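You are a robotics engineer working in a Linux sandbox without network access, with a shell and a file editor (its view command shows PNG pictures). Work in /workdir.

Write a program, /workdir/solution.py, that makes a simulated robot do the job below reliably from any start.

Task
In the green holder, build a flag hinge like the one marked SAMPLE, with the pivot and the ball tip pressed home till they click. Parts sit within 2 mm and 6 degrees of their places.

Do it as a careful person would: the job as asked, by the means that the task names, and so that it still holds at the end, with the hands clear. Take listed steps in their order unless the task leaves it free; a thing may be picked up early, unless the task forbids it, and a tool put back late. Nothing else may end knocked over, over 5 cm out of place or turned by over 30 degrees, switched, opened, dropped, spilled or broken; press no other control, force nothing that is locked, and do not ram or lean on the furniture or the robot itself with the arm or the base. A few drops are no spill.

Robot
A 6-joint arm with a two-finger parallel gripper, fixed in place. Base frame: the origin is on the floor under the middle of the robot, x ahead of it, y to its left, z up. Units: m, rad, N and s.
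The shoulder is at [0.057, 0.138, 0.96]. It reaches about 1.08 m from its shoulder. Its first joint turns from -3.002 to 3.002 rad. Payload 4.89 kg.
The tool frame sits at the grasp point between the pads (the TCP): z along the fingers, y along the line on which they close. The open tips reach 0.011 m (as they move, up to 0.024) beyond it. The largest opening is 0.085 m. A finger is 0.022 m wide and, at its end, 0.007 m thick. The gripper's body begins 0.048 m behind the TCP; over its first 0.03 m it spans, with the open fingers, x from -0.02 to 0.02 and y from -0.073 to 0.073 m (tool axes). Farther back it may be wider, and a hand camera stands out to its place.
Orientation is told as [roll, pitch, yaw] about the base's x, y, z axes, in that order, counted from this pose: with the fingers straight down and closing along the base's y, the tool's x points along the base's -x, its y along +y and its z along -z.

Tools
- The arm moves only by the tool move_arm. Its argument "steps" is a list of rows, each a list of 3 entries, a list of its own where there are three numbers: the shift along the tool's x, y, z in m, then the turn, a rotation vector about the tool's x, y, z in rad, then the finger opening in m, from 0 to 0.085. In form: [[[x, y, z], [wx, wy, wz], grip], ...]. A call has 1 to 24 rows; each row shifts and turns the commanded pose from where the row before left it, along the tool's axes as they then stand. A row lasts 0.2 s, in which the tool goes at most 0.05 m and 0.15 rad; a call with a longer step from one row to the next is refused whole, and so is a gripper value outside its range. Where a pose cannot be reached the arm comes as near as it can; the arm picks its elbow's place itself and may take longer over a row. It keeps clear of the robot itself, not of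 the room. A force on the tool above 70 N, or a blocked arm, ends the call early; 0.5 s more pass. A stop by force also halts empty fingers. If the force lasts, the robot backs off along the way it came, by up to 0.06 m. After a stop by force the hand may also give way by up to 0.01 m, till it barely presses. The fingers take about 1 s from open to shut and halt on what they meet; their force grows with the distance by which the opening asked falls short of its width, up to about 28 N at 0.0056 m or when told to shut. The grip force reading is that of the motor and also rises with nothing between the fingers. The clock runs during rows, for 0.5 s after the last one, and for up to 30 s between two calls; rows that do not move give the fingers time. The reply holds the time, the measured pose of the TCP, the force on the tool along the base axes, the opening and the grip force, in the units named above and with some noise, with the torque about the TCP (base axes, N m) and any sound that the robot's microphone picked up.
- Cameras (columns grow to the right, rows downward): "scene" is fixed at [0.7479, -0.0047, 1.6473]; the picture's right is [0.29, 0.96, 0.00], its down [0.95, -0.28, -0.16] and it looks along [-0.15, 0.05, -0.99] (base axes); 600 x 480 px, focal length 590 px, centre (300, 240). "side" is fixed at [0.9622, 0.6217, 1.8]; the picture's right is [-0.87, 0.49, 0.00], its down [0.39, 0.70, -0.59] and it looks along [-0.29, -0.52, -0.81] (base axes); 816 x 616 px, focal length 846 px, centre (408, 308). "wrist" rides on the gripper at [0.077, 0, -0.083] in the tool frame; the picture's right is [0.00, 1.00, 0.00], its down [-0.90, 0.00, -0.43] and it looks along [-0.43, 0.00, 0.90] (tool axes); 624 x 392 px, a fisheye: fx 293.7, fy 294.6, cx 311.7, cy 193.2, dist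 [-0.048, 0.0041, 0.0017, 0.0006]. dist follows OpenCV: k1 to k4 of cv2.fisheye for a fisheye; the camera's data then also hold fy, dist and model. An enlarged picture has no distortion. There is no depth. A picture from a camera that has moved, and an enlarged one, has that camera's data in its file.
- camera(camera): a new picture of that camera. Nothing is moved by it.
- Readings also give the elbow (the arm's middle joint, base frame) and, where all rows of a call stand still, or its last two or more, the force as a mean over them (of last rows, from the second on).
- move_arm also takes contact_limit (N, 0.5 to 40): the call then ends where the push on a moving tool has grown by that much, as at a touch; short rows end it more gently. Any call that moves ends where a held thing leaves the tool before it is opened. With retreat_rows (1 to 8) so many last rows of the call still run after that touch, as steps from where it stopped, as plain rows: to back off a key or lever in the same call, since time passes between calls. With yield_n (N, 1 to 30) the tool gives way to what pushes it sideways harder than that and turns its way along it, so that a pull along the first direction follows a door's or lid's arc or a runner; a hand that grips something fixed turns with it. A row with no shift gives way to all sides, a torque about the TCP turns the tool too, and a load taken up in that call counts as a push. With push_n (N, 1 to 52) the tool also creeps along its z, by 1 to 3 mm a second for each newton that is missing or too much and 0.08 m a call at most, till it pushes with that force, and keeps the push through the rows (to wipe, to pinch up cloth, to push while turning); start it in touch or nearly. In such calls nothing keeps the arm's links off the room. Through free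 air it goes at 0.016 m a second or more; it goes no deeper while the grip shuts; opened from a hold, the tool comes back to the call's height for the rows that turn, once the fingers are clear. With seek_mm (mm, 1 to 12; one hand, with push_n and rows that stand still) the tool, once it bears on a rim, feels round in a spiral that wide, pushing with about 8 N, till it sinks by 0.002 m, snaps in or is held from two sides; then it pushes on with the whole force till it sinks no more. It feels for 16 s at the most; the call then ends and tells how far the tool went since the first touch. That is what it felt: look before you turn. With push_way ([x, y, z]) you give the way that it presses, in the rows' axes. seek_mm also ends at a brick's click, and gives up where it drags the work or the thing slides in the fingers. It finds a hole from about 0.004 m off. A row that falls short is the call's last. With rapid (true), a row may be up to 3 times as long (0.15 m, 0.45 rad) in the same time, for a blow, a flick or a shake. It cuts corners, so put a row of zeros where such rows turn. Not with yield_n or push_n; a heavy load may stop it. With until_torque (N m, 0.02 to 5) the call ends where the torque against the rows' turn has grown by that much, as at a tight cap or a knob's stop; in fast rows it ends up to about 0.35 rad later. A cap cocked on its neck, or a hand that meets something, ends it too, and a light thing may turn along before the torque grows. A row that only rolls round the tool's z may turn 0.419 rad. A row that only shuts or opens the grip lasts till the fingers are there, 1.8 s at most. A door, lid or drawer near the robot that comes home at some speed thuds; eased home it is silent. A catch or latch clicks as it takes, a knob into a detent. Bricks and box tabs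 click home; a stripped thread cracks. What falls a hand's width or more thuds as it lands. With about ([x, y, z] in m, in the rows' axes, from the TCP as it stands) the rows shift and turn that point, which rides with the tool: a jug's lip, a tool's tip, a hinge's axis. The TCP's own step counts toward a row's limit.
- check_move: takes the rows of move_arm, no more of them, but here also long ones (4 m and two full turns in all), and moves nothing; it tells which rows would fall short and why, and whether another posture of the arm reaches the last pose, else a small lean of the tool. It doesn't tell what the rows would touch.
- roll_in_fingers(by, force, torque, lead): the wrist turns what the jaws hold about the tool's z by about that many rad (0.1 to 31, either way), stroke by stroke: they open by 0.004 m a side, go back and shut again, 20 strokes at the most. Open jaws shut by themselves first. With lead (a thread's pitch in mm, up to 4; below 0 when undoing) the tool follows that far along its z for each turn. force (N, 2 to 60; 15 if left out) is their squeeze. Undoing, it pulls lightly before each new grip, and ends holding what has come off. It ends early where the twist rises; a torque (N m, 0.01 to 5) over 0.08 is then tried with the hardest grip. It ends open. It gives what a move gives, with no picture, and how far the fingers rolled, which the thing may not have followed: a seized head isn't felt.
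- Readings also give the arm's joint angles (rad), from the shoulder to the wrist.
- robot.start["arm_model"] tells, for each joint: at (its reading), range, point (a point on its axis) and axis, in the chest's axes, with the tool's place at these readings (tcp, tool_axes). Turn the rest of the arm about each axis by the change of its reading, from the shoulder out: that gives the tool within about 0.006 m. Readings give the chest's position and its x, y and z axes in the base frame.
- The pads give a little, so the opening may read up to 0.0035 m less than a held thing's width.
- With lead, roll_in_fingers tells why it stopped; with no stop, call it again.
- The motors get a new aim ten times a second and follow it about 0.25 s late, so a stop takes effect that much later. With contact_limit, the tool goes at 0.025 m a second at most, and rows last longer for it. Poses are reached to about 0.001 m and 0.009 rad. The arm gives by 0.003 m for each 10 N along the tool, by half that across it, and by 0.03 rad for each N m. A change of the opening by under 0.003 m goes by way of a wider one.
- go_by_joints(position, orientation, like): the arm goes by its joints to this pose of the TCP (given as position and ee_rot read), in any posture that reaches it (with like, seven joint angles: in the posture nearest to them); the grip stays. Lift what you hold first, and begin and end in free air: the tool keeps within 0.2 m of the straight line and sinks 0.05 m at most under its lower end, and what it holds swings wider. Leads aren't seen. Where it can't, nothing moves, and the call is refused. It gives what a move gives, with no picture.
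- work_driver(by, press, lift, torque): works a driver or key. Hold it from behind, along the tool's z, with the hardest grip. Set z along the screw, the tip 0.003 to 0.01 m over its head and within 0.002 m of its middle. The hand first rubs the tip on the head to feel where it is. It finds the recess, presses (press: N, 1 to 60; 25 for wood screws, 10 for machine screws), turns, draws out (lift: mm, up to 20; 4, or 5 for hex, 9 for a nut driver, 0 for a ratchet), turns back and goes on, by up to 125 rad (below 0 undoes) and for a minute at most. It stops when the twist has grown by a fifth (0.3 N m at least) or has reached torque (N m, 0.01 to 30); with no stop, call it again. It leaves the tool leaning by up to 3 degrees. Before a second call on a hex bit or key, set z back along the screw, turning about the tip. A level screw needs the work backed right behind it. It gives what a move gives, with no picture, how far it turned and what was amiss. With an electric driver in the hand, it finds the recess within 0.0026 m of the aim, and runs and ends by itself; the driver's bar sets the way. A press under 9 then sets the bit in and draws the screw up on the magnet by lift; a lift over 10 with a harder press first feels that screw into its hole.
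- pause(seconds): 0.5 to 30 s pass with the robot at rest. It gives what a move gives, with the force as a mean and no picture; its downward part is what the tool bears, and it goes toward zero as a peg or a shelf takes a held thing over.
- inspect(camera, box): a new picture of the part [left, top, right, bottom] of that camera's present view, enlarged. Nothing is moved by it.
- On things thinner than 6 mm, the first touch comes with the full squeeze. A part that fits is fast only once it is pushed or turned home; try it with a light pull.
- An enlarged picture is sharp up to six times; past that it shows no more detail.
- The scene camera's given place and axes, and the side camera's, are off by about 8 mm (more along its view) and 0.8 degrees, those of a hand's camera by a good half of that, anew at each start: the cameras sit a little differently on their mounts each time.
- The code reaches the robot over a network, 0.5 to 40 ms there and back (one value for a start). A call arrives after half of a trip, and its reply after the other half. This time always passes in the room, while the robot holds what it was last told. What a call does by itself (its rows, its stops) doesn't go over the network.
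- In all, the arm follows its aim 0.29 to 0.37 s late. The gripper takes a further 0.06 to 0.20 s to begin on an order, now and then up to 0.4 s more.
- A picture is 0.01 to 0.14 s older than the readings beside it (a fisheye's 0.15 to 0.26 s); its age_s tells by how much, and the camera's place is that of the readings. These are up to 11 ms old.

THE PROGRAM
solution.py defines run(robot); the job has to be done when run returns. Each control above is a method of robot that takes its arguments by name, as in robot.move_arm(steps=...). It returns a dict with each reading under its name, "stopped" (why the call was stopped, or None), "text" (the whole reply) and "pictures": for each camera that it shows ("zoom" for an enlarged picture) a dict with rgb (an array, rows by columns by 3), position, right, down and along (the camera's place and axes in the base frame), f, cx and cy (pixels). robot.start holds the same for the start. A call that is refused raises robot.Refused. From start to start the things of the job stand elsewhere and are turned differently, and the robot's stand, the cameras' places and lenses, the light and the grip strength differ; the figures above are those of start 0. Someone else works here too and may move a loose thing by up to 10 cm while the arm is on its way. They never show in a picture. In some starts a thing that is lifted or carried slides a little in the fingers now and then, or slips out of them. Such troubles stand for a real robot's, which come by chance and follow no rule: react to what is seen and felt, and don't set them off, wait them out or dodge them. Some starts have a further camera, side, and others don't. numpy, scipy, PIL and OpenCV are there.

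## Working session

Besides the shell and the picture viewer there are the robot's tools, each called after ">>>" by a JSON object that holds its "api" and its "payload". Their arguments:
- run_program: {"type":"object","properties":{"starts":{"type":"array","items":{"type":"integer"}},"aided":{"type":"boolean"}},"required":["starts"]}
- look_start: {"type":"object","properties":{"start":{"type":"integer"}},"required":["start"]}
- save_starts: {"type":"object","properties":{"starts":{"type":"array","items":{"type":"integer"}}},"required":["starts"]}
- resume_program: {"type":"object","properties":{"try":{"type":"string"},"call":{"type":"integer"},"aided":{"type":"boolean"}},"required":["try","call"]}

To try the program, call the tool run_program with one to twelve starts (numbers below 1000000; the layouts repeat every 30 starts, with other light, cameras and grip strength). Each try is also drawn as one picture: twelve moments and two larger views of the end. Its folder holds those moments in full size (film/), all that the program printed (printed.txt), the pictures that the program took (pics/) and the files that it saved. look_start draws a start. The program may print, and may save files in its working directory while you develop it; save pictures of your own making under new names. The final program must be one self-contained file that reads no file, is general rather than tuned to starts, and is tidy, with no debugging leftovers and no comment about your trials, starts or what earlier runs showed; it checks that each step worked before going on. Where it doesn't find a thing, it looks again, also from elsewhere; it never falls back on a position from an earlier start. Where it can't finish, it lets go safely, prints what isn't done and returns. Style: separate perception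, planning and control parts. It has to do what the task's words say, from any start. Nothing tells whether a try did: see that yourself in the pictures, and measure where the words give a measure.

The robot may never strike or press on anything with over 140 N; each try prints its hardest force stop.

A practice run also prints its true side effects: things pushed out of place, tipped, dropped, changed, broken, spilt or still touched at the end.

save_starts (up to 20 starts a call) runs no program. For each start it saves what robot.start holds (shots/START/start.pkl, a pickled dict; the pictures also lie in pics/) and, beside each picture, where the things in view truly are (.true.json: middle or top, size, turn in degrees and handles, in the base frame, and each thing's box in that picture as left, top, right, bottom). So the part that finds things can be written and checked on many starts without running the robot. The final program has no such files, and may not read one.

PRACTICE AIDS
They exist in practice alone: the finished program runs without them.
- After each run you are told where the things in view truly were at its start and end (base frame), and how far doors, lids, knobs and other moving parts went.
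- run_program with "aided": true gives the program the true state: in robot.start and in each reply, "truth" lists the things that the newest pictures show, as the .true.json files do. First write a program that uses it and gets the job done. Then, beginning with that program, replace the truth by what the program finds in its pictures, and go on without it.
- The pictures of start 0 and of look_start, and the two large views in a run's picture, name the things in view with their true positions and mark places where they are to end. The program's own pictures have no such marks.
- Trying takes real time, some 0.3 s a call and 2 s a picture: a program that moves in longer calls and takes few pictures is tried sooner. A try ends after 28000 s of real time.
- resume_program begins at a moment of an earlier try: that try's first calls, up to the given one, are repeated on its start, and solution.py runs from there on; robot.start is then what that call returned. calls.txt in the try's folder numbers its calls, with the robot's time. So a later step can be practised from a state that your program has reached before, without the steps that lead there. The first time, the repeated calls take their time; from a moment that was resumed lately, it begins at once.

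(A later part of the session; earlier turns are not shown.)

```bash
cd /workdir/dev; cat s04_plan.py s05_arm.py
```

```text
# ======================================================================================
# Planning: what the arm reaches, what the hand keeps clear of, grasps and paths
# ======================================================================================

SHOULDER = np.array([0.06, 0.0, 0.96])
UPPER_ARM, FOREARM, SIDE_STEP, WRIST_LINK, TOOL_LENGTH = 0.425, 0.392, 0.134, 0.1, 0.242
JOINT_RADIUS = 0.068    # of a ball round each of the wrist's joints
ROLL_LIMIT = 2.95
HOVER = 0.032           # how far over its place a carried part is looked at
CARRY_HEIGHT = 0.055    # a part that is carried so high clears the wings wherever they stand
FINGERS_DOWN = np.diag([-1.0, 1.0, -1.0])


class Posture:
    """The arm, elbow up, with its TCP at a point and its fingers along a direction."""

    def __init__(self, point, direction):
        self.point, self.direction = point, direction
        wrist = point - TOOL_LENGTH * direction - SHOULDER
        swing = heading(wrist) - np.arcsin(SIDE_STEP / max(np.hypot(*wrist[:2]), SIDE_STEP))
        out, side = level(swing), level(swing + np.pi / 2)
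        self.link = unit(np.cross(direction, side))
        forearm_end = wrist - WRIST_LINK * self.link - SIDE_STEP * side
        span = np.linalg.norm(forearm_end)
        self.slack = UPPER_ARM + FOREARM - span
        self.joints = SHOULDER + np.array([wrist, wrist - WRIST_LINK * self.link, forearm_end])
        bend = np.arccos(np.clip((span ** 2 + FOREARM ** 2 - UPPER_ARM ** 2) / (2 * span * FOREARM), -1, 1))
        forearm_pitch = np.arctan2(forearm_end @ out, forearm_end[2]) + bend
        wrist_bend = forearm_pitch - np.arctan2(-self.link[2], self.link @ out)
        self.reachable = (self.slack > 0.008 and span > 0.3 and -1.0 < wrist_bend < 3.3
                          and abs(direction @ side) < 0.95)

    def roll_of(self, tool):
        """The last joint's angle for a tool pose."""
        return float(np.arctan2(np.cross(-self.link, tool[:3, 0]) @ self.direction, -self.link @ tool[:3, 0]))

    def tool_at(self, roll):
        return pose(frame(self.direction, -self.link) @ turn(roll * EZ), self.point)


def posture(tool):
    return Posture(tool[:3, 3], tool[:3, 2])


def roll(tool):
    return posture(tool).roll_of(tool)


def reachable(tool):
    return posture(tool).reachable and abs(roll(tool)) < ROLL_LIMIT


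def drawn_in(tool):
    """The tool pose, shifted toward the robot as far as the reach calls for."""
    inward = -unit(tool[:3, 3] * [1, 1, 0])
    poses = [shifted(tool, step * 0.01 * inward) for step in range(24)]
    return next(filter(reachable, poses), tool)


def aimed(point, yaw, lean=0.0):
    """The tool at a point, fingers down, turned by yaw and then leant about its closing line."""
    return pose(turn(yaw * EZ) @ FINGERS_DOWN @ turn(lean * EY), point)


def sweep(start, end, stride=0.04, swing=0.13):
    """Poses on a straight way from start to end that keeps the last joint within its range."""
    rolls = roll(start), roll(end)
    angle = abs(rolls[1] - rolls[0]) + angle_between(start[:3, 2], end[:3, 2])
    count = max(1, int(np.ceil(max(gap(start, end)[0] / stride, angle / swing))))
    while True:
        poses = [start]
        for share in np.arange(1, count + 1) / count:
            direction, point = ((1 - share) * start[:3, 2:] + share * end[:3, 2:]).T
            poses.append(Posture(point, unit(direction)).tool_at(np.dot(rolls, [1 - share, share])))
        if count > 200 or max(gap(a, b)[1] for a, b in itertools.pairwise(poses)) <= swing:
            return poses[1:]
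        count += 1 + count // 5


class Room:
    """The bench top and the things on it, as far as they are in the way."""

    def __init__(self, height, bodies):
        self.height = height
        self.points = np.concatenate([np.zeros((0, 3)), *(body.skin() for body in bodies)])

    def clearance(self, body, above=-np.inf):
        """How far a body is from the things, counting only their parts above a height."""
        near = np.linalg.norm(self.points - body.middle, axis=1) < body.radius + 0.03
        near &= self.points[:, 2] > above
        return float(body.distance(self.points[near]).min(initial=0.03))

    def top(self, point, radius=0.018, below=np.inf):
        """The height of what stands close round a point."""
        near = (np.linalg.norm((self.points - point)[:, :2], axis=1) < radius) & (self.points[:, 2] < below)
        return float(self.points[near, 2].max(initial=self.height))

    def floor(self, point):
        """The height of the bench, or of a board, under a point."""
        return self.top(point, 5 * MM, self.height + (BOARD_TOP + 4) * MM)

    def is_clear(self, body, margin):
        return body.skin()[:, 2].min() > self.height + margin and self.clearance(body) > margin

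    def admits(self, tool, opening, margin, held=None):
        """Whether the arm reaches the pose with the hand, the wrist and what is held all clear."""
        if not reachable(tool):
            return False
        joints = posture(tool).joints
        if joints[:, 2].min() < self.height + JOINT_RADIUS + 0.02:
            return False
        if np.linalg.norm(self.points[:, None] - joints, axis=2).min(initial=1) < JOINT_RADIUS + 0.01:
            return False
        return self.is_clear(hand(tool, opening), margin) and (not held or self.is_clear(held.within(tool), margin))


def lowest(tool, opening, held):
    """The height of the lowest point of the hand and of what it holds."""
    bodies = [hand(tool, opening)] + ([held.within(tool)] if held else [])
    return min(body.skin()[:, 2].min() for body in bodies)


def way_over(room, start, end, opening, held, height):
    """Legs (lists of poses) from start up to a height above the bench, across, and down to end."""
    def corners(tool):
        rise = max(room.height + height - lowest(tool, opening, held), 0)
        high = shifted(tool, rise * EZ)
        while rise > 0 and not reachable(shifted(tool, rise * EZ)):
            rise -= 0.01
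        return [tool, shifted(tool, max(rise, 0) * EZ), drawn_in(high)]

    return [sweep(a, b) for a, b in itertools.pairwise(corners(start) + corners(end)[::-1]) if max(gap(a, b)) > 1e-4]


def way_along(room, start, end, opening, held):
    """Legs from start to end that lift a part no higher than the things on its way call for."""
    def needed(tool):
        least = room.height + CARRY_HEIGHT - lowest(tool, opening, held)
        rises = least + np.arange(16) * 0.01
        return next((rise for rise in rises if room.admits(shifted(tool, rise * EZ), opening, 0.02, held)), least)

    line = [start, *sweep(start, end, 0.025)]
    heights = np.array([tool[2, 3] + needed(tool) for tool in line])
    heights[[0, -1]] = np.maximum(heights[[0, -1]], (start[2, 3], end[2, 3]))
    rows = np.arange(len(line))
    ramps = (heights - 0.028 * np.abs(rows[:, None] - rows)).max(axis=1)
    line = [shifted(tool, (z - tool[2, 3]) * EZ) for tool, z in zip(line, ramps)]
    return [sweep(start, line[0], 0.02), line[1:], sweep(line[-1], end, 0.02)]


def plan_way(room, start, end, opening, held=None):
    """The legs of a free way from start to end."""
    @functools.cache
    def way(height):
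        if height is None:
            return way_along(room, start, end, opening, held)
        return way_over(room, start, end, opening, held, height)

    heights = [0] * (gap(start, end)[0] < 0.12) + [None] * bool(held) + [0.13, 0.2, 0.27]
    for margin, height in itertools.product((0.015, 0.004), heights):
        rows = itertools.pairwise([start, *itertools.chain(*way(height))])
        if all(room.admits(p, opening, min(margin, 0.3 * min(gap(p, start)[0], gap(p, end)[0])), held)
               for a, b in rows for p in sweep(a, b, 0.015) if gap(p, start)[0] > 0.01):
            return way(height)
    raise NoWay("no free way for the arm")


def viewpoint(target, yaw, lean, distance, aside=0.0):
    """The tool pose from which the camera sees a target above the fingers, aside of the middle."""
    tool = aimed(target, yaw, lean)
    return shifted(tool, -tool[:3, :3] @ carry(NOMINAL_MOUNT, distance * unit([aside, -0.08, 1])))


def plan_view(room, target, yaw, distance, lean=0.0, aside=0.0, floor=0.0):
    """A free viewpoint as near to the wished one as can be, with the hand floor above the bench."""
    options = itertools.product((0, -0.15, 0.15, -0.3, 0.3, -0.45, 0.45), (0, 0.4, -0.4, 0.8, -0.8), (0, 0.04, 0.08))
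    for more_lean, more_yaw, farther in sorted(options, key=lambda o: 2 * abs(o[0]) + abs(o[1]) + 8 * o[2]):
        tool = viewpoint(target, yaw + more_yaw, lean + more_lean, distance + farther, aside)
        if (posture(tool).slack > 0.025 and lowest(tool, WIDEST, None) > room.height + floor
                and room.admits(tool, WIDEST, 0.015)):
            return tool
    raise NoWay("no free place to look from")


# How far above a standing part's lower end the finger tips come, mm.
PINCH_HEIGHT = {SHORT: 22, LONG: 20, PIVOT: 66, WASHER: -5, RACE: -3.5, TIP: 2.5}
# How far from a lying part's lower end the lowest corner of the pads comes, mm.
CORNER_HEIGHT = {SHORT: 41, LONG: 41, PIVOT: 68, WASHER: 2, RACE: 6, TIP: 11}

# Where the finger tips take the long wing's leaf to turn it, in the wing's frame, mm.
LEAF_GRIP = np.array([60, 0, 30])


class Grasp:
    """The tool's pose in a part's frame, the part's width there, and what it costs to use.

    In a snug grasp the fingers, opened no more than they must, go on until they touch.
    In a rough one the part may turn as the fingers shut on it.
    """

    def __init__(self, tool, width, cost, snug=False, rough=False):
        self.tool, self.width, self.cost, self.snug, self.rough = tool, width, cost, snug, rough
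        self.opening = width + (5 if snug else 12) * MM


def thickness(shape):
    return (10 if shape is PIVOT else 20) * MM


def stands(part):
    return tilt(part.pose) < 0.6


def pinches(room, part):
    """Grasps across a standing part's axis that keep the finger tips above what it stands on."""
    width, wish = thickness(part.shape), PINCH_HEIGHT[part.shape] * MM
    depth = max(wish, room.floor(part.at) + MM - part.at[2])
    if part.shape in WINGS:
        yaws = [(side + off, 0.5 * abs(off)) for side in (0, np.pi) for off in (0, -0.25, 0.25, -0.45, 0.45)]
    else:
        yaws = [(yaw, 0.0) for yaw in np.arange(24) * np.pi / 12]
    for (yaw, cost), lean in itertools.product(yaws, (0, -0.15, 0.15, -0.3, 0.3, -0.45, 0.45)):
        low_side = -np.sign(lean) * PAD * MM
        rotation = aimed((0, 0, 0), yaw, lean)[:3, :3]
        aside = abs(lean) * low_side
        rise = abs(np.sin(lean)) * abs(low_side - aside)
        tool = pose(rotation, (depth + rise) * EZ - rotation @ [aside, 0, finger_reach(width)])
        yield Grasp(tool, width, cost + 2 * abs(lean), snug=depth > wish + 2 * MM)


def side_pinches(room, part, leans, heights):
    """Grasps across a lying part's axis, with the hand leant toward the end that belongs on top.

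    The fingers go as far past the axis as the bench, the boards and the part's own leaf allow.
    """
    width = thickness(part.shape)
    rolls = np.arange(-16, 17) * 0.05 if part.shape in WINGS else (0, -0.2, 0.2, -0.45, 0.45)
    for roll_, lean, height, side in itertools.product(rolls, leans, np.array(heights) * MM, (1, -1)):
        out = level(heading(part.pose[2, :3]) + roll_)
        rotation = frame(-np.cos(lean) * out - np.sin(lean) * EZ, side * EZ)
        corner = rotation @ [side * np.sign(lean) * PAD * MM, 0, finger_reach(width)]
        for depth in np.array([9, 7, 5.5, 4.5, 4, 3.5, 3, 2.5, 2]) * MM:
            grasp = Grasp(pose(rotation, height * EZ - depth * out - corner), width, 8 * MM / depth, snug=True)
            shut, opened = hand(grasp.tool, width + 2 * MM), hand(part.pose @ grasp.tool, grasp.opening)
            if (part.shape.distance(shut.skin()).min() > 0 and room.is_clear(opened, 0)):
                yield grasp
                break


def clasps(part):
    """Grasps on the two ends of a lying wing's knuckle."""
    for roll_, side in itertools.product((0, -0.3, 0.3), (1, -1)):
        out = level(heading(part.pose[2, :3]) + roll_)
        rotation = frame(-out, side * np.cross(out, EZ))
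        tool = pose(rotation, KNUCKLE / 2 * MM * EZ + (finger_reach(KNUCKLE * MM) - 5 * MM) * out)
        yield Grasp(tool, KNUCKLE * MM, abs(roll_))


def grabs(room, part):
    """Rough grasps from above across whatever comes between the fingers, for a part in any pose.

    It is best if the pads meet the part right opposite each other, well up from their tips,
    and close to its middle.
    """
    skin, back = part.skin(), inverse(part.pose)
    heights = room.floor(part.middle) + np.array([1, 11.5, 20, 28, 38, 50]) * MM
    heights = heights[heights < skin[:, 2].max() - 1.5 * MM]
    for yaw, lean, z in itertools.product(np.arange(24) * np.pi / 12, (0, -0.25, 0.25, -0.5, 0.5), heights):
        axes = aimed((0, 0, 0), yaw, lean)[:3, :3]
        points = (skin - part.middle) @ axes
        for x in np.arange(points[:, 0].min() + 5 * MM, points[:, 0].max() - 4 * MM, 4 * MM):
            tips = (z + abs(np.sin(lean)) * PAD * MM - part.middle[2] - x * axes[2, 0]) / axes[2, 2]
            inside = points[(np.abs(points[:, 0] - x) < PAD * MM) & (points[:, 2] < tips)]
            width = np.ptp(inside[:, 1]) if len(inside) > 5 else 0
            if not 3 * MM < width < WIDEST - 12 * MM:
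                continue
            left, right = (inside[side * inside[:, 1] > (side * inside[:, 1]).max() - 0.7 * MM] for side in (-1, 1))
            skew = np.linalg.norm((left[:, None] - right)[..., ::2], axis=2).min() / width
            bite = tips - max(left[:, 2].min(), right[:, 2].min())
            at = part.middle + axes @ [x, inside[:, 1].min() + width / 2, tips - finger_reach(width)]
            cost = 4 * skew + 2 * max(0, 1 - bite / (4 * MM)) + 40 * np.hypot(*(at - part.middle)[:2]) + abs(lean)
            yield Grasp(back @ pose(axes, at), width, cost, snug=True, rough=True)


def standoff(part, grasp, clear):
    """The grasp's tool pose, drawn back until the hand is clear above the part."""
    tool = part.pose @ grasp.tool
    back = (part.skin()[:, 2].max() + clear - lowest(tool, grasp.opening, None)) / -tool[2, 2]
    while back > 0 and not reachable(shifted(tool, -back * tool[:3, 2])):
        back -= 0.01
    return shifted(tool, -back * tool[:3, 2])


def ease(room, tool, opening, back, above):
    """The cost of coming to a tool pose from one that is shifted by back; infinite if it cannot be."""
    way = [shifted(tool, share * back) for share in (0, 0.3, 0.6, 1)]
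    if not all(room.admits(p, opening, 0) for p in way):
        return np.inf
    clearance = min(room.clearance(hand(p, opening), above) for p in way)
    return (1.2 * max(0, 1 - clearance / (7 * MM)) + 0.6 * max(0, 1 - posture(way[-1]).slack / 0.04)
            + 0.3 * max(0, abs(roll(tool)) - 2.4))


class Place:
    """Poses, each with a cost, at which a part may be set down, and the height where it enters."""

    def __init__(self, poses, entry):
        self.poses, self.entry = poses, entry


def seat_of(holder, shape, height):
    return Body(shape, holder.pose @ pose(turn(np.pi * EZ * (shape is LONG)), height * MM * EZ))


def place_in_hinge(seat, floor):
    """The place of a part whose seat lies over the holder's floor at the given height."""
    yaws = [0] if seat.shape in WINGS else np.arange(24) * np.pi / 12
    entry = {SHORT: HOLDER_WALL, PIVOT: KNUCKLE}.get(seat.shape, BORE_FLOOR + PIVOT_LENGTH)
    return Place([(0.0, seat.pose @ pose(turn(yaw * EZ))) for yaw in yaws], floor + entry * MM)


def place_on_bench(room, holder, shape, rotations, near, anyhow=False):
    """Free spots on the bench between the holder and the robot, for a part turned in one of some ways.

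    Unless it may lie anyhow, a lying part is to point at the robot with its upper end, as it can
    then be stood up.
    """
    stances = [rested(shape, rotation) for rotation in rotations]
    along, inward = holder.pose[:3, 0], -holder.pose[:3, 1] * np.sign(holder.pose[:3, 1] @ holder.at)
    spots = []
    for x, y in itertools.product(np.arange(-8, 10) * 0.04, (0.02, 0.06, 0.1, 0.14)):
        at = np.array([*(holder.at + x * along + y * inward)[:2], room.height])
        free = np.linalg.norm((room.points - at)[:, :2], axis=1).min() - stances[0].radius
        if free > 0.012:
            spots.append((15 * max(0, 0.05 - free) + 2 * np.linalg.norm((at - near)[:2]), at))
    spots = sorted(spots, key=lambda spot: spot[0])[:14]
    poses = [(cost, pose(turn(yaw * EZ), at) @ stance.pose) for cost, at in spots
             for stance in stances for yaw in np.arange(24) * np.pi / 12]
    return Place([(cost, p) for cost, p in poses if anyhow or p[2, 2] > 0.9 or p[:3, 2] @ inward > 0.7], room.height)


def letting_go(held, target, opening):
    """The tool pose at which a part is let go. A ring slides the last bit, as the fingers stick out."""
    tool = target @ inverse(held.pose)
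    if held.shape in RINGS:
        tool = shifted(tool, max(0, target[2, 3] + 1.5 * MM - lowest(tool, opening, None)) * EZ)
    return tool


def cheapest(options, more_cost, enough):
    """The (cost, item) with the lowest sum of its given cost and a further, dearly computed one.

    The search ends early when enough items have proved possible.
    """
    found = [(np.inf, None)]
    for cost, item in sorted(options, key=lambda option: option[0]):
        if cost >= found[0][0] or len(found) > enough:
            break
        cost += more_cost(item)
        if np.isfinite(cost):
            found = sorted([*found, (cost, item)], key=lambda option: option[0])
    return found[0]


def plan_placing(room, held, opening, place, near):
    """The cheapest (cost, pose of the part) for setting the held part down at a place."""
    def lowering(target):
        rise = place.entry - Body(held.shape, target).skin()[:, 2].min() + HOVER
        return ease(room, letting_go(held, target, opening), opening, rise * EZ, room.height + 0.012)

    options = [(cost + 0.08 * abs(roll(tool) - roll(near)), target) for cost, target in place.poses
               for tool in [target @ inverse(held.pose)] if reachable(tool)]
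    return cheapest(options, lowering, 5)


def plan_grasp(room, part, grasps, place, start):
    """The cheapest grasp with which the part can be both picked up and set down at a place."""
    def handling(grasp):
        tool = part.pose @ grasp.tool
        cost = ease(room, tool, grasp.opening, -0.06 * tool[:3, 2], part.skin()[:, 2].min() + MM)
        if np.isfinite(cost):
            cost += plan_placing(room, Body(part.shape, inverse(grasp.tool)), grasp.opening, place, tool)[0]
        return cost

    options = [(grasp.cost + 0.08 * abs(roll(tool) - roll(start)), grasp) for grasp in grasps
               for tool in [part.pose @ grasp.tool] if reachable(tool) and reachable(shifted(tool, 0.05 * EZ))]
    return cheapest(options, handling, 12)[1]


def plan_handling(room, holder, part, goal, start):
    """A grasp and a place for a part: the goal if that can be, else a spot from which it can."""
    def on_bench(rotations, anyhow=False):
        return place_on_bench(room, holder, part.shape, rotations, part.middle, anyhow)

    def options():
        if stands(part):
            yield list(pinches(room, part)), goal
            yield list(pinches(room, part)), on_bench([np.eye(3)])
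        else:
            leans = (0.25, 0.35, 0.45) if part.shape in WINGS else (0.6, 0.72, 0.84)
            grasps = list(side_pinches(room, part, leans, [CORNER_HEIGHT[part.shape]]))
            yield grasps, on_bench([np.eye(3)]) if part.shape in WINGS else goal
            length = part.shape.skin[:, 2].max() / MM
            grasps += side_pinches(room, part, (0, -0.3, 0.3), length * np.array([0.5, 0.3, 0.7]))
            grasps += clasps(part) if part.shape in WINGS else []
            lying = [body.pose[:3, :3] for body in resting(part.shape) if abs(body.pose[2, 2]) < 0.3][::2]
            yield grasps, on_bench(lying or [np.eye(3)])
        yield list(grabs(room, part)), on_bench([part.pose[:3, :3]], anyhow=True)

    for grasps, place in options():
        grasp = plan_grasp(room, part, grasps, place, start)
        if grasp:
            return grasp, place
    raise NoWay(f"there is no way to take hold of the {part.shape.name}")

# ======================================================================================
# Control: the arm and the gripper
# ======================================================================================

CREEP = 0.45 * MM       # how far a pushing tool goes through free air, for each row and newton
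SCATTER = 0.45 * MM     # how far from its aim the tool comes to rest
GIVE = 0.3 * MM         # how far the arm gives for each newton along the tool
TOUCH = 5               # a force on the tool that neither a part's weight nor noise explains, N


class Arm:
    """Moves the tool by poses in the base frame, and keeps the newest readings.

    Rows count from the pose that the motors were last told, the aim, and every move ends a
    little off it by chance. So the aim is tracked apart from the measured pose of the tool.
    """

    def __init__(self, robot):
        self.robot = robot
        self.heard = ""
        self._read(robot.start)
        self.aim, self.aim_variance = self.tool, SCATTER ** 2
        self.order = min(self.opening, WIDEST)      # the opening that the fingers are told

    def _read(self, reply):
        rotation = Rotation.from_euler("xyz", reply["ee_rot"]).as_matrix() @ FINGERS_DOWN
        self.tool = pose(rotation, reply["position"])
        self.opening = reply["gripper_width"]
        self.force = np.array(reply.get("mean force", reply["force"]))
        self.stopped = reply["stopped"]

    def call(self, control, **arguments):
        """Calls one of the robot's controls, and notes what was heard meanwhile."""
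        try:
            reply = getattr(self.robot, control)(**arguments)
        except self.robot.Refused as refusal:
            raise Trouble(f"the robot refused a call: {refusal}") from refusal
        self.heard += str(reply.get("heard") or "")
        return reply

    def _track_aim(self, told, pushed):
        """Updates the aim after a call that was to end at the pose told."""
        distance, angle = gap(self.aim, told)
        miss = self.tool[:3, 3] - told[:3, 3]
        twist = gap(self.tool, told)[1]
        share = 1 if twist > 0.025 else 0.3 if angle > 0.004 else 0
        rotation = between(told, self.tool, share)[:3, :3]
        if self.stopped or pushed:
            self.aim, self.aim_variance = pose(rotation, self.tool[:3, 3] - GIVE * self.force), (2 * MM) ** 2
            return
        variance = self.aim_variance + (0.2 * MM + 0.006 * distance) ** 2 + max(0, np.linalg.norm(miss) - 1.5 * MM) ** 2
        share = variance / (variance + SCATTER ** 2) if distance > MM else 0
        self.aim, self.aim_variance = pose(rotation, told[:3, 3] + share * miss), (1 - share) * variance

    def follow(self, poses, rest=0, **options):
        """Runs through the poses, a row each, then stands for some rows. False if stopped."""
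        poses = [self.aim, *poses]
        poses += poses[-1:] * rest
        steps = [inverse(a) @ b for a, b in itertools.pairwise(poses)]
        rows = [[s[:3, 3].tolist(), turn_vector(s[:3, :3]).tolist(), self.order] for s in steps]
        for first in range(0, len(rows), 24):
            self._read(self.call("move_arm", steps=rows[first:first + 24], **options))
            if self.stopped or first + 24 >= len(rows):
                self._track_aim(poses[min(first + 24, len(rows))], "push_n" in options)
                return not self.stopped

    def travel(self, legs):
        """Runs through legs in free air, with a row of rest at each corner."""
        if not self.follow([p for leg in legs for p in leg + leg[-1:]], rest=2):
            raise Trouble(f"the arm was stopped on its way: {self.stopped}")

    def move(self, goal, stride=0.04):
        self.travel([sweep(self.aim, goal, stride)])

    def shift(self, by, stride=0.02):
        self.move(shifted(self.aim, by), stride)

    def rise(self, by):
        """Goes up by a height, and toward the robot as far as the reach calls for."""
        if by > 0:
            self.move(drawn_in(shifted(self.aim, by * EZ)), 0.02)

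    @property
    def holds_something(self):
        return self.order == 0 and self.opening > 1.5 * MM

    def align(self, point, goal, tolerance):
        """Steps up and down until a point in the tool frame stands plumb over the goal."""
        for attempt in range(16):
            if np.linalg.norm(self.force) > TOUCH:
                raise Trouble("the hand touches something where it should be free")
            if np.linalg.norm((goal - carry(self.tool, point))[:2]) < tolerance * (1 + attempt / 12):
                break
            expected = self.aim[:3, 3] + self.tool[:3, :3] @ point
            self.shift(goal - expected + (1 - attempt % 2) * 2 * MM * EZ)

    def push(self, way, force, rows):
        """Creeps along a direction, which keeps the tool's place sideways, and pushes with a force."""
        if not self.follow([], rest=rows, push_n=force, push_way=(way @ self.aim[:3, :3]).tolist()):
            raise Trouble(f"the arm was stopped while pushing: {self.stopped}")

    def creep(self, way, length, force):
        """Creeps on by a length or until it gets no further; returns what is left of the length."""
        end, left, before = self.tool[:3, 3] @ way + length, length, np.inf
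        while left > 0.7 * MM and before - left > 0.4 * MM:
            gentle = force if left > 6 * MM else min(force, 2.5)
            self.push(way, gentle, int(np.clip((left - 2 * MM) / (CREEP * gentle), 2, 20)))
            before, left = left, end - self.tool[:3, 3] @ way
        return left

    @property
    def clicks(self):
        """How many snap joints have been heard to take, less those heard to come apart."""
        return self.heard.count("snap") + self.heard.count("click") - self.heard.count("pop")

    def grip(self, opening):
        self.order = float(np.clip(opening, 0, WIDEST))
        self.follow([], rest=4)
```

```bash
cd /workdir/dev; cat s06_job.py
```

```text
# ======================================================================================
# The job
# ======================================================================================

USUAL_BENCH = 0.75      # where the search for the bench top begins
PATIENCE = 12           # how many mishaps with one part it takes to give up
SWEEPS = ((0.83, 0.38), (0.72, 0.38), (0.87, 0.3))     # distance from the robot, height of the hand
LEAF_TOLERANCE = np.radians(2.5)


class Job:
    """Keeps track of what stands where, and builds the hinge part by part."""

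    def __init__(self, robot):
        self.arm = Arm(robot)
        self.eyes = Eyes(robot, self.arm)
        self.height = USUAL_BENCH
        self.holder = None
        self.fixtures = []      # the holder and the sample
        self.loose = []         # boards, and parts that are not built in yet
        self.built = []         # the hinge so far, from the bottom up
        self.held = None        # the part in the hand, in the tool frame
        self.taken = False      # whether the next part has been in the hand,
        self.felt = False       # and whether it was felt to go into its place
        self.surveys = 0
        self.first_views = []   # the bench when it was first looked over,
        self.first_found = []   # and the loose things on it then

    def things(self, without=None):
        return [body for body in (*self.fixtures, *self.loose, *self.built) if body is not without]

    def room(self, without=None):
        return Room(self.height, self.things(without))

    def go(self, tool):
        opening = self.arm.opening if self.held else self.arm.order
        self.arm.travel(plan_way(self.room(), self.arm.aim, tool, opening, self.held))

    def rise_to(self, height):
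        """Lifts the hand, with what it holds, to a height above the bench."""
        self.arm.rise(self.height + height - lowest(self.arm.tool, self.arm.opening, self.held))

    def look_at(self, point, radius, yaw, lean):
        self.go(plan_view(self.room(), point, yaw, 0.22, lean, floor=0.1))
        return self.eyes.look(point, radius)

    # ---- finding things ----

    def overview(self, bearing, distance, height):
        """A view of the bench from above, at a bearing and a distance from the robot."""
        point = distance * level(bearing) + self.height * EZ
        self.go(aimed(point - 0.07 * level(bearing) + height * EZ, bearing))
        return self.eyes.look(point, 0.225)

    def find_holder(self, distance, height):
        """Sweeps the bench from above until the holder is found."""
        views = []
        for bearing in (0, -0.25, 0.25, 0.5, -0.5, 0.75, -0.75, 1.0, -1.0, 1.25, -1.25):
            views.append(self.overview(bearing, distance, height))
            layers = Layers(views[-3:], 0.85 * level(bearing) + self.height * EZ, 0.35)
            holder = surest(borne_out(views, layers.guesses(HOLDER, 3), [], 0.4))
            if holder and len(views) > 1:
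                return holder
        raise Trouble("the green holder was not found")

    def calibrate(self, holder):
        """Measures the holder and the camera's mount from several sides."""
        out, room = heading(holder.at), Room(self.height, [])
        views, holders = [], []
        for yaw, lean, aside in ((0, -0.3, 0), (0, 0.3, 0.25), (1.3, 0, -0.3), (2.4, -0.2, 0.2),
                                 (-1.3, 0, 0.3), (-2.4, -0.2, -0.2)):
            self.go(plan_view(room, holder.middle, out + yaw, 0.3, lean, aside, floor=0.18))
            view = self.eyes.look(holder.middle, 0.07)
            guess = best_shift([view], holder, lattice((0.02, 0.02, 0.008), 1.3 * MM, view.eye[:3, :3]))
            seen = fit([view], guess, Doubt(0.01, 0.03))
            if seen.quality > 0.45:
                views.append(view)
                holders.append(seen)
        if len(views) < 4:
            raise Trouble("the holder could not be measured")
        self.holder = calibrate(views, holders, self.eyes.mount)
        self.height = self.holder.at[2] - HOLDER_FLOOR * MM
        self.fixtures = [self.holder]

    def missing(self):
        """The shapes that should be lying about and have not been found, the plainest first."""
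        order = [PARTS_BOARD, PEG_BOARD, LONG, SHORT, PIVOT, RACE, WASHER, TIP]
        shapes = [PARTS_BOARD, PEG_BOARD, *(shape for shape, _ in HINGE[len(self.built):])]
        for body in self.loose:
            shapes.remove(body.shape)
        return sorted(shapes, key=order.index)

    def look_closer(self, hint):
        """The part that is near a hint, in whatever pose close views from three sides show it."""
        centre, half, others = np.array([*hint.middle[:2], self.height]), hint.radius + 0.035, self.things()
        views = []
        for side in (-0.9, 0, 0.9):
            with contextlib.suppress(NoWay):
                views.append(self.look_at(hint.middle, half, heading(centre) + side, -0.1))
        if len(views) < 2:
            return None
        guesses = Layers(views, centre, half, self.first_views).poses(hint.shape, 12, others)
        found = surest(borne_out(views, guesses, others, 0.35, self.first_views))
        found = found and find_again(views, found, others)
        return found if found and (found.shape not in SMALL or found.quality > 0.62) else None

    def find(self, shape, views, layers):
        """A missing thing: at its usual place, at its first one, or wherever else it shows."""
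        others, enough = self.things(), 0.55 if shape in ROUND else 0.42
        usual = [place for board in self.loose if board.shape is PARTS_BOARD
                 for place in places_on(views, board, shape, others)]
        found = surest(borne_out(views, usual, others, 0.5))
        if found:
            return found
        first = [body for body in self.first_found if body.shape is shape]
        guesses = layers.guesses(shape, 8, others)
        found = surest(borne_out(views, first, others, enough + 0.1)
                       + borne_out(views, guesses, others, 0.7 if first and shape in PARTS else enough, self.first_views))
        for hint in sorted(guesses, key=lambda guess: -guess.quality)[:2 * (shape in PARTS)]:
            found = found or self.look_closer(hint)
        return found

    def search(self, views):
        """Adds the missing things that the views show."""
        centre = self.holder.at - 0.06 * level(heading(self.holder.at)) - HOLDER_FLOOR * MM * EZ
        layers = Layers(views, centre, np.abs(self.holder.pose[:2, :2]) @ [0.58, 0.3], self.first_views)
        if len(self.fixtures) == 1 and not self.first_views:
            sample = surest(borne_out(views, layers.guesses(SAMPLE, 6), self.fixtures, 0.4))
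            self.fixtures += [sample] if sample else []
        for shape in self.missing():
            found = self.find(shape, views, layers)
            self.loose += [found] if found else []

    def take_stock(self):
        """Looks over the bench until the boards and the loose parts are all found."""
        out, views = heading(self.holder.at), []
        for distance, height in SWEEPS:
            self.surveys += 1
            bearings = out + np.array([-0.56, -0.33, -0.11, 0.11, 0.33]) + 0.11 * (self.surveys % 2 == 0)
            if heading(self.arm.tool[:3, 3]) > out:
                bearings = bearings[::-1]
            views += [self.overview(bearing, distance, height) for bearing in bearings]
            self.search(views)
            if not self.missing():
                if not self.first_views:
                    self.first_views = views[:5]
                    self.first_found = [Body(body.shape, body.pose) for body in self.loose]
                return

    # ---- checking the hinge ----

    def next_seat(self):
        return seat_of(self.holder, *HINGE[len(self.built)])

    def count_in(self, seat):
        self.built.append(seat)
        self.taken = self.felt = False

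    def look_over(self, seat):
        """The part that is at or over a seat in the hinge, in two slanted views; else None."""
        out = heading(self.holder.pose[:3, 1] * np.sign(self.holder.pose[:3, 1] @ self.holder.at))
        sides = (0.7, -0.7) if self.arm.tool[:3, 1] @ level(out) < 0 else (-0.7, 0.7)
        views = [self.look_at(seat.middle + 0.02 * EZ, seat.radius + 0.04, out + side, -0.25) for side in sides]
        return find_over(views, seat, [body for body in (*self.fixtures, *self.built)
                                       if gap(body.pose, seat.pose)[0] > 0 or body.shape is not seat.shape])

    def has_clicked(self):
        """Whether one snap joint more has been heard to take than the hinge has so far."""
        return self.arm.clicks > sum(body.shape in PRESSED for body in self.built)

    def review(self):
        """Looks whether the next part is in the hinge, and presses it home if it needs that.

        A part that is caught over its seat counts as loose again.
        """
        seat = self.next_seat()
        seen = self.look_over(seat)
        done = seen and is_over(seen, seat, 3 * MM)
        if seat.shape in PRESSED:
            if seen and is_over(seen, seat, 8 * MM) and not self.has_clicked():
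                self.press_home(seen)
                seen = self.look_over(seat)
            done = self.has_clicked() or (seen and is_over(seen, seat, 2 * MM))
        if done:
            self.count_in(seat)
        elif seen:
            self.loose.append(seen)
            self.felt = False

    def true_up(self):
        """Sees to it that the long wing's leaf lies opposite the short one."""
        index = [shape for shape, _ in HINGE].index(LONG)
        seat = seat_of(self.holder, *HINGE[index])
        for _ in range(4):
            seen = self.look_over(seat)
            if seen is None:
                raise Trouble("the long wing is not seen in the hinge")
            if angle_between(seen.pose[:3, 0], seat.pose[:3, 0]) < LEAF_TOLERANCE:
                self.built[index] = seat
                return
            self.built[index] = Body(LONG, pose(frame(EZ, seen.pose[:3, 0]), seat.at))
            self.swing(self.built[index], seat)
            self.built[index] = seat
        raise Trouble("the long wing does not stay opposite the short one")

    # ---- picking up ----

    def check_surroundings(self, view):
        """Follows small shifts of the loose things in a view; larger ones call for a new survey."""
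        for body in self.loose:
            skin = body.skin()
            if np.mean(view.inside(view.project(skin)) & view.unhidden(skin, ())) > 0.7:
                seen = find_again([view], body, self.things(without=body))
                if seen is None:
                    raise Trouble(f"the {body.shape.name} is not where it was")
                if np.hypot(*(seen.middle - body.middle)[:2]) > 2.5 * MM:
                    body.pose = shifted(seen.pose, (body.middle - seen.middle) * EZ)

    def locate(self, part, views):
        """Adds a close view of a part to the views, and measures the part in them."""
        views.append(self.eyes.look(part.middle, part.radius + 0.008))
        others = self.things(without=part)
        seen = find_again(views, part, others) or find_again(views[-1:], part, others)
        if seen is None:
            raise Trouble(f"the {part.shape.name} is not where it was")
        sunk = self.room(part).floor(seen.at) - seen.at[2] if is_flat(seen) else 0
        part.pose = shifted(seen.pose, max(sunk, 0) * EZ)

    def stand_off(self, part, grasp, clear):
        """Brings the hand over a part, with the fingers out of the camera's way if there is room."""
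        tool, wide = standoff(part, grasp, clear), min(grasp.opening + 0.02, WIDEST)
        self.arm.order = wide if self.room().admits(tool, wide, 3 * MM) else grasp.opening
        self.go(tool)

    def approach(self, part, goal):
        """Comes up to a part, measures it on the way, and returns a grasp and a place for it."""
        grasp, place = plan_handling(self.room(part), self.holder, part, goal, self.arm.aim)
        planned_for, views = part.pose, []
        self.stand_off(part, grasp, 0.08)
        self.check_surroundings(self.eyes.look(part.middle, 0.1))
        self.locate(part, views)
        distance, angle = gap(part.pose, planned_for)
        if grasp.snug or distance > 4 * MM or angle > 0.15:
            grasp, place = plan_handling(self.room(part), self.holder, part, goal, self.arm.aim)
        self.stand_off(part, grasp, 0.012)
        self.locate(part, views)
        return grasp, place

    def pick_up(self, part, grasp):
        """Takes hold of a part and lifts it off whatever it sits on."""
        self.arm.order = grasp.opening
        higher = max(self.room(part).top(part.middle) - part.skin()[:, 2].max(), 0)
        tool, before = part.pose @ grasp.tool, standoff(part, grasp, higher + 0.004)
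        self.arm.move(before)
        tips = finger_reach(grasp.opening) * EZ
        self.arm.align(tips, carry(before, tips), (0.45 if grasp.snug else 0.7) * MM)
        length, beyond = (tool[:3, 3] - self.arm.tool[:3, 3]) @ tool[:3, 2], 2.5 * MM * grasp.snug
        if self.arm.creep(tool[:3, 2], length + beyond, 5) - beyond > 2 * MM:
            raise Trouble(f"the fingers met something beside the {part.shape.name}")
        self.arm.grip(0)
        self.taken = True
        fits = grasp.rough or -4 * MM < self.arm.opening - grasp.width < 2.5 * MM
        if not (fits and self.arm.holds_something):
            raise Trouble(f"the fingers missed the {part.shape.name}")
        self.loose = [body for body in self.loose if body is not part]
        self.held = part.within(inverse(self.arm.tool))
        self.arm.shift(max(self.room().top(part.at) + 0.012 - part.at[2], 0.035) * EZ, 0.01)

    # ---- setting down ----

    def measure_held(self):
        body = self.held.within(self.arm.tool)
        seen = find_held(self.eyes.look(body.middle, body.radius + 0.02), self.held)
        if seen is None:
            raise Trouble(f"the {body.shape.name} is not seen in the fingers")
        self.held = seen

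    def line_up(self, place, offset, measured):
        """Brings the held part to just over a place; returns the pose that it is to take there."""
        shape, opening = self.held.shape, self.arm.opening + 0.01
        for attempt in range(5):
            _, target = plan_placing(self.room(), self.held, opening, place, self.arm.aim)
            if target is None:
                break
            rise = place.entry - Body(shape, target).skin()[:, 2].min()
            hover = shifted(target, (rise + HOVER) * EZ) @ inverse(self.held.pose)
            distance, angle = gap(self.arm.tool, hover)
            if (measured or attempt) and distance < 0.012 and angle < 0.12:
                over = shifted(target, (rise + 0.004) * EZ + offset)
                self.arm.move(over @ inverse(self.held.pose))
                self.arm.align(self.held.at, over[:3, 3], (0.35 if shape is SHORT else 0.5) * MM)
                return target
            self.go(hover)
            self.measure_held()
        raise Trouble(f"there is no way to set the {shape.name} down")

    def set_down(self, place):
        """Lowers the held part until it is at its place, and lifts it for a new try if it catches."""
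        shape = self.held.shape
        for attempt, nudge in enumerate((0, 0, 1.2, -1.2, 2.2, -2.2)):
            offset = nudge * MM * unit(self.arm.tool[:3, 0] * [1, 1, 0])
            if shape is SHORT:
                offset = (nudge / 3 - 0.6) * MM * self.holder.pose[:3, 0]
            target = self.line_up(place, offset, measured=attempt > 0)
            start = self.arm.tool[2, 3]
            length = start - letting_go(self.held, target, self.arm.opening + 0.01)[2, 3]
            beyond = 0 if shape in RINGS else 4 * MM
            left = self.arm.creep(-EZ, length + beyond, 5) - beyond
            if left < (8 if shape in PRESSED else 2) * MM:
                return Body(shape, target)
            self.arm.shift((start + HOVER - 0.004 - self.arm.tool[2, 3]) * EZ, 0.01)
            self.measure_held()
        raise Trouble(f"the {shape.name} does not go into its place")

    def press(self, forces):
        """Pushes down, ever harder, until a little after the click or until the fingers slide on."""
        start = self.arm.tool[2, 3]
        for force in forces:
            clicked = self.has_clicked()
            self.arm.push(-EZ, force, 6)
            if clicked or self.arm.tool[2, 3] < start - 9 * MM:
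                break
        self.arm.push(-EZ, 2, 4)

    def press_home(self, part):
        """Presses on top of a part in the hinge with the shut fingers."""
        top = np.array([*self.holder.at[:2], part.skin()[:, 2].max()])
        tips = finger_reach(0) * EZ
        self.arm.order = 0
        self.go(aimed(top + 0.025 * EZ + tips, heading(top)))
        self.arm.align(tips, top + 0.015 * EZ, 0.6 * MM)
        if self.arm.creep(-EZ, self.arm.tool[2, 3] - tips[2] - top[2] + 4 * MM, 5) > MM:
            self.press((10, 15, 20, 25, 30, 30))
        self.arm.rise(0.03)
        self.arm.grip(0.03)

    def swing(self, wing, seat):
        """Takes the long wing's leaf between the fingers and turns it about the pivot to its seat."""
        grip = min((aimed(LEAF_GRIP * MM + finger_reach(0) * EZ, yaw) for yaw in (0, np.pi)),
                   key=lambda tool: abs(roll(seat.pose @ tool)))
        self.arm.order = 0.024
        self.go(shifted(wing.pose @ grip, 0.05 * EZ))
        if self.arm.creep(-EZ, 0.05, 5) > 3 * MM:
            raise Trouble("the fingers met something beside the long wing's leaf")
        self.arm.grip(0.006)
        self.arm.travel([[between(wing.pose, seat.pose, share) @ grip for share in np.linspace(0, 1, 12)]])
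        self.arm.grip(0.016)
        self.arm.shift(0.05 * EZ)

    def release(self, body):
        """Opens the fingers a little and draws them up until they are clear of the part."""
        self.arm.grip(self.arm.opening + 0.01)
        self.held = None
        top = max(body.skin()[:, 2].max(), self.room().top(body.at))
        self.arm.shift(max(top + 0.012 - lowest(self.arm.tool, self.arm.opening, None), 0.02) * EZ)

    def put_aside(self):
        """Lowers the held part, however it hangs, onto a free spot of the bench and lets it go."""
        body, room = self.held.within(self.arm.tool), self.room()
        spot = place_on_bench(room, self.holder, body.shape, [body.pose[:3, :3]], body.middle, anyhow=True)
        _, target = plan_placing(room, self.held, self.arm.opening + 0.01, spot, self.arm.aim)
        if target is not None:
            self.go(shifted(target, HOVER * EZ) @ inverse(self.held.pose))
        self.arm.creep(-EZ, lowest(self.arm.tool, self.arm.opening, None) - self.height, 3)
        self.release(self.held.within(self.arm.tool))

    def add_next(self):
        """Takes the next part to the hinge, or to a spot from which it can be taken there."""
        seat = self.next_seat()
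        if self.felt and seat.shape in self.missing():
            self.count_in(seat)     # it went in, and it is nowhere else
            return
        parts = [body for body in self.loose if body.shape is seat.shape]
        if not parts:
            raise Trouble(f"the {seat.shape.name} was not found")
        part, goal = max(parts, key=lambda body: body.at[2]), place_in_hinge(seat, self.holder.at[2])
        grasp, place = self.approach(part, goal)
        self.pick_up(part, grasp)
        if grasp.rough:
            self.put_aside()
            raise Trouble(f"the {seat.shape.name} had to be fetched into the open first")
        placed = self.set_down(place)
        self.felt = place is goal
        if self.felt and seat.shape in PRESSED:
            self.press((8, 12, 15, 15))
        self.release(placed)
        if place is not goal:
            self.loose.append(placed)
            return
        self.review()
        if self.felt:
            raise Trouble(f"the {seat.shape.name} is not seen in the hinge")

    # ---- the whole ----

    def clear_hand(self):
        """Sets down what the hand still holds, opens it, and draws it up out of the way."""
        if self.held and self.arm.holds_something:
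            try:
                self.arm.rise(0.02)
                self.put_aside()
            except Trouble:
                self.arm.creep(-EZ, lowest(self.arm.tool, self.arm.opening, None) - self.height, 3)
        self.held = None
        self.arm.grip(max(self.arm.opening + 0.01, 0.03))
        self.rise_to(0.14)

    def take_bearings(self, attempt):
        """Frees the hand and finds out where everything is now."""
        self.clear_hand()
        self.loose = []
        if self.holder is None:
            self.arm.grip(WIDEST)
            self.calibrate(self.find_holder(*SWEEPS[attempt % len(SWEEPS)]))
        elif self.taken:
            self.review()
        if len(self.built) < len(HINGE):
            self.take_stock()

    def build(self):
        for _ in range(3 * len(HINGE)):
            if len(self.built) == len(HINGE):
                self.true_up()
                return
            self.add_next()
        raise Trouble("the parts do not stay in their places")

    def do(self):
        """Builds the hinge, looking anew after each mishap; returns whether it is finished."""
        mishaps = []        # how many parts were built in at each
        while mishaps.count(len(self.built)) < PATIENCE:
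            try:
                self.take_bearings(len(mishaps))
                self.build()
                return True
            except Trouble as trouble:
                print(f"Mishap: {trouble}.")
                mishaps.append(len(self.built))
        return False

    def withdraw(self):
        try:
            self.clear_hand()
            self.rise_to(0.25)
        except Trouble as trouble:
            print(f"The hand could not be drawn back: {trouble}.")


def run(robot):
    job = Job(robot)
    finished = job.do()
    job.withdraw()
    if finished:
        print("The hinge is built.")
    else:
        left = [shape.name for shape, _ in HINGE[len(job.built):]]
        print("Not done:", "fitting the " + ", ".join(left) if left else "the check of the long wing's leaf")
```

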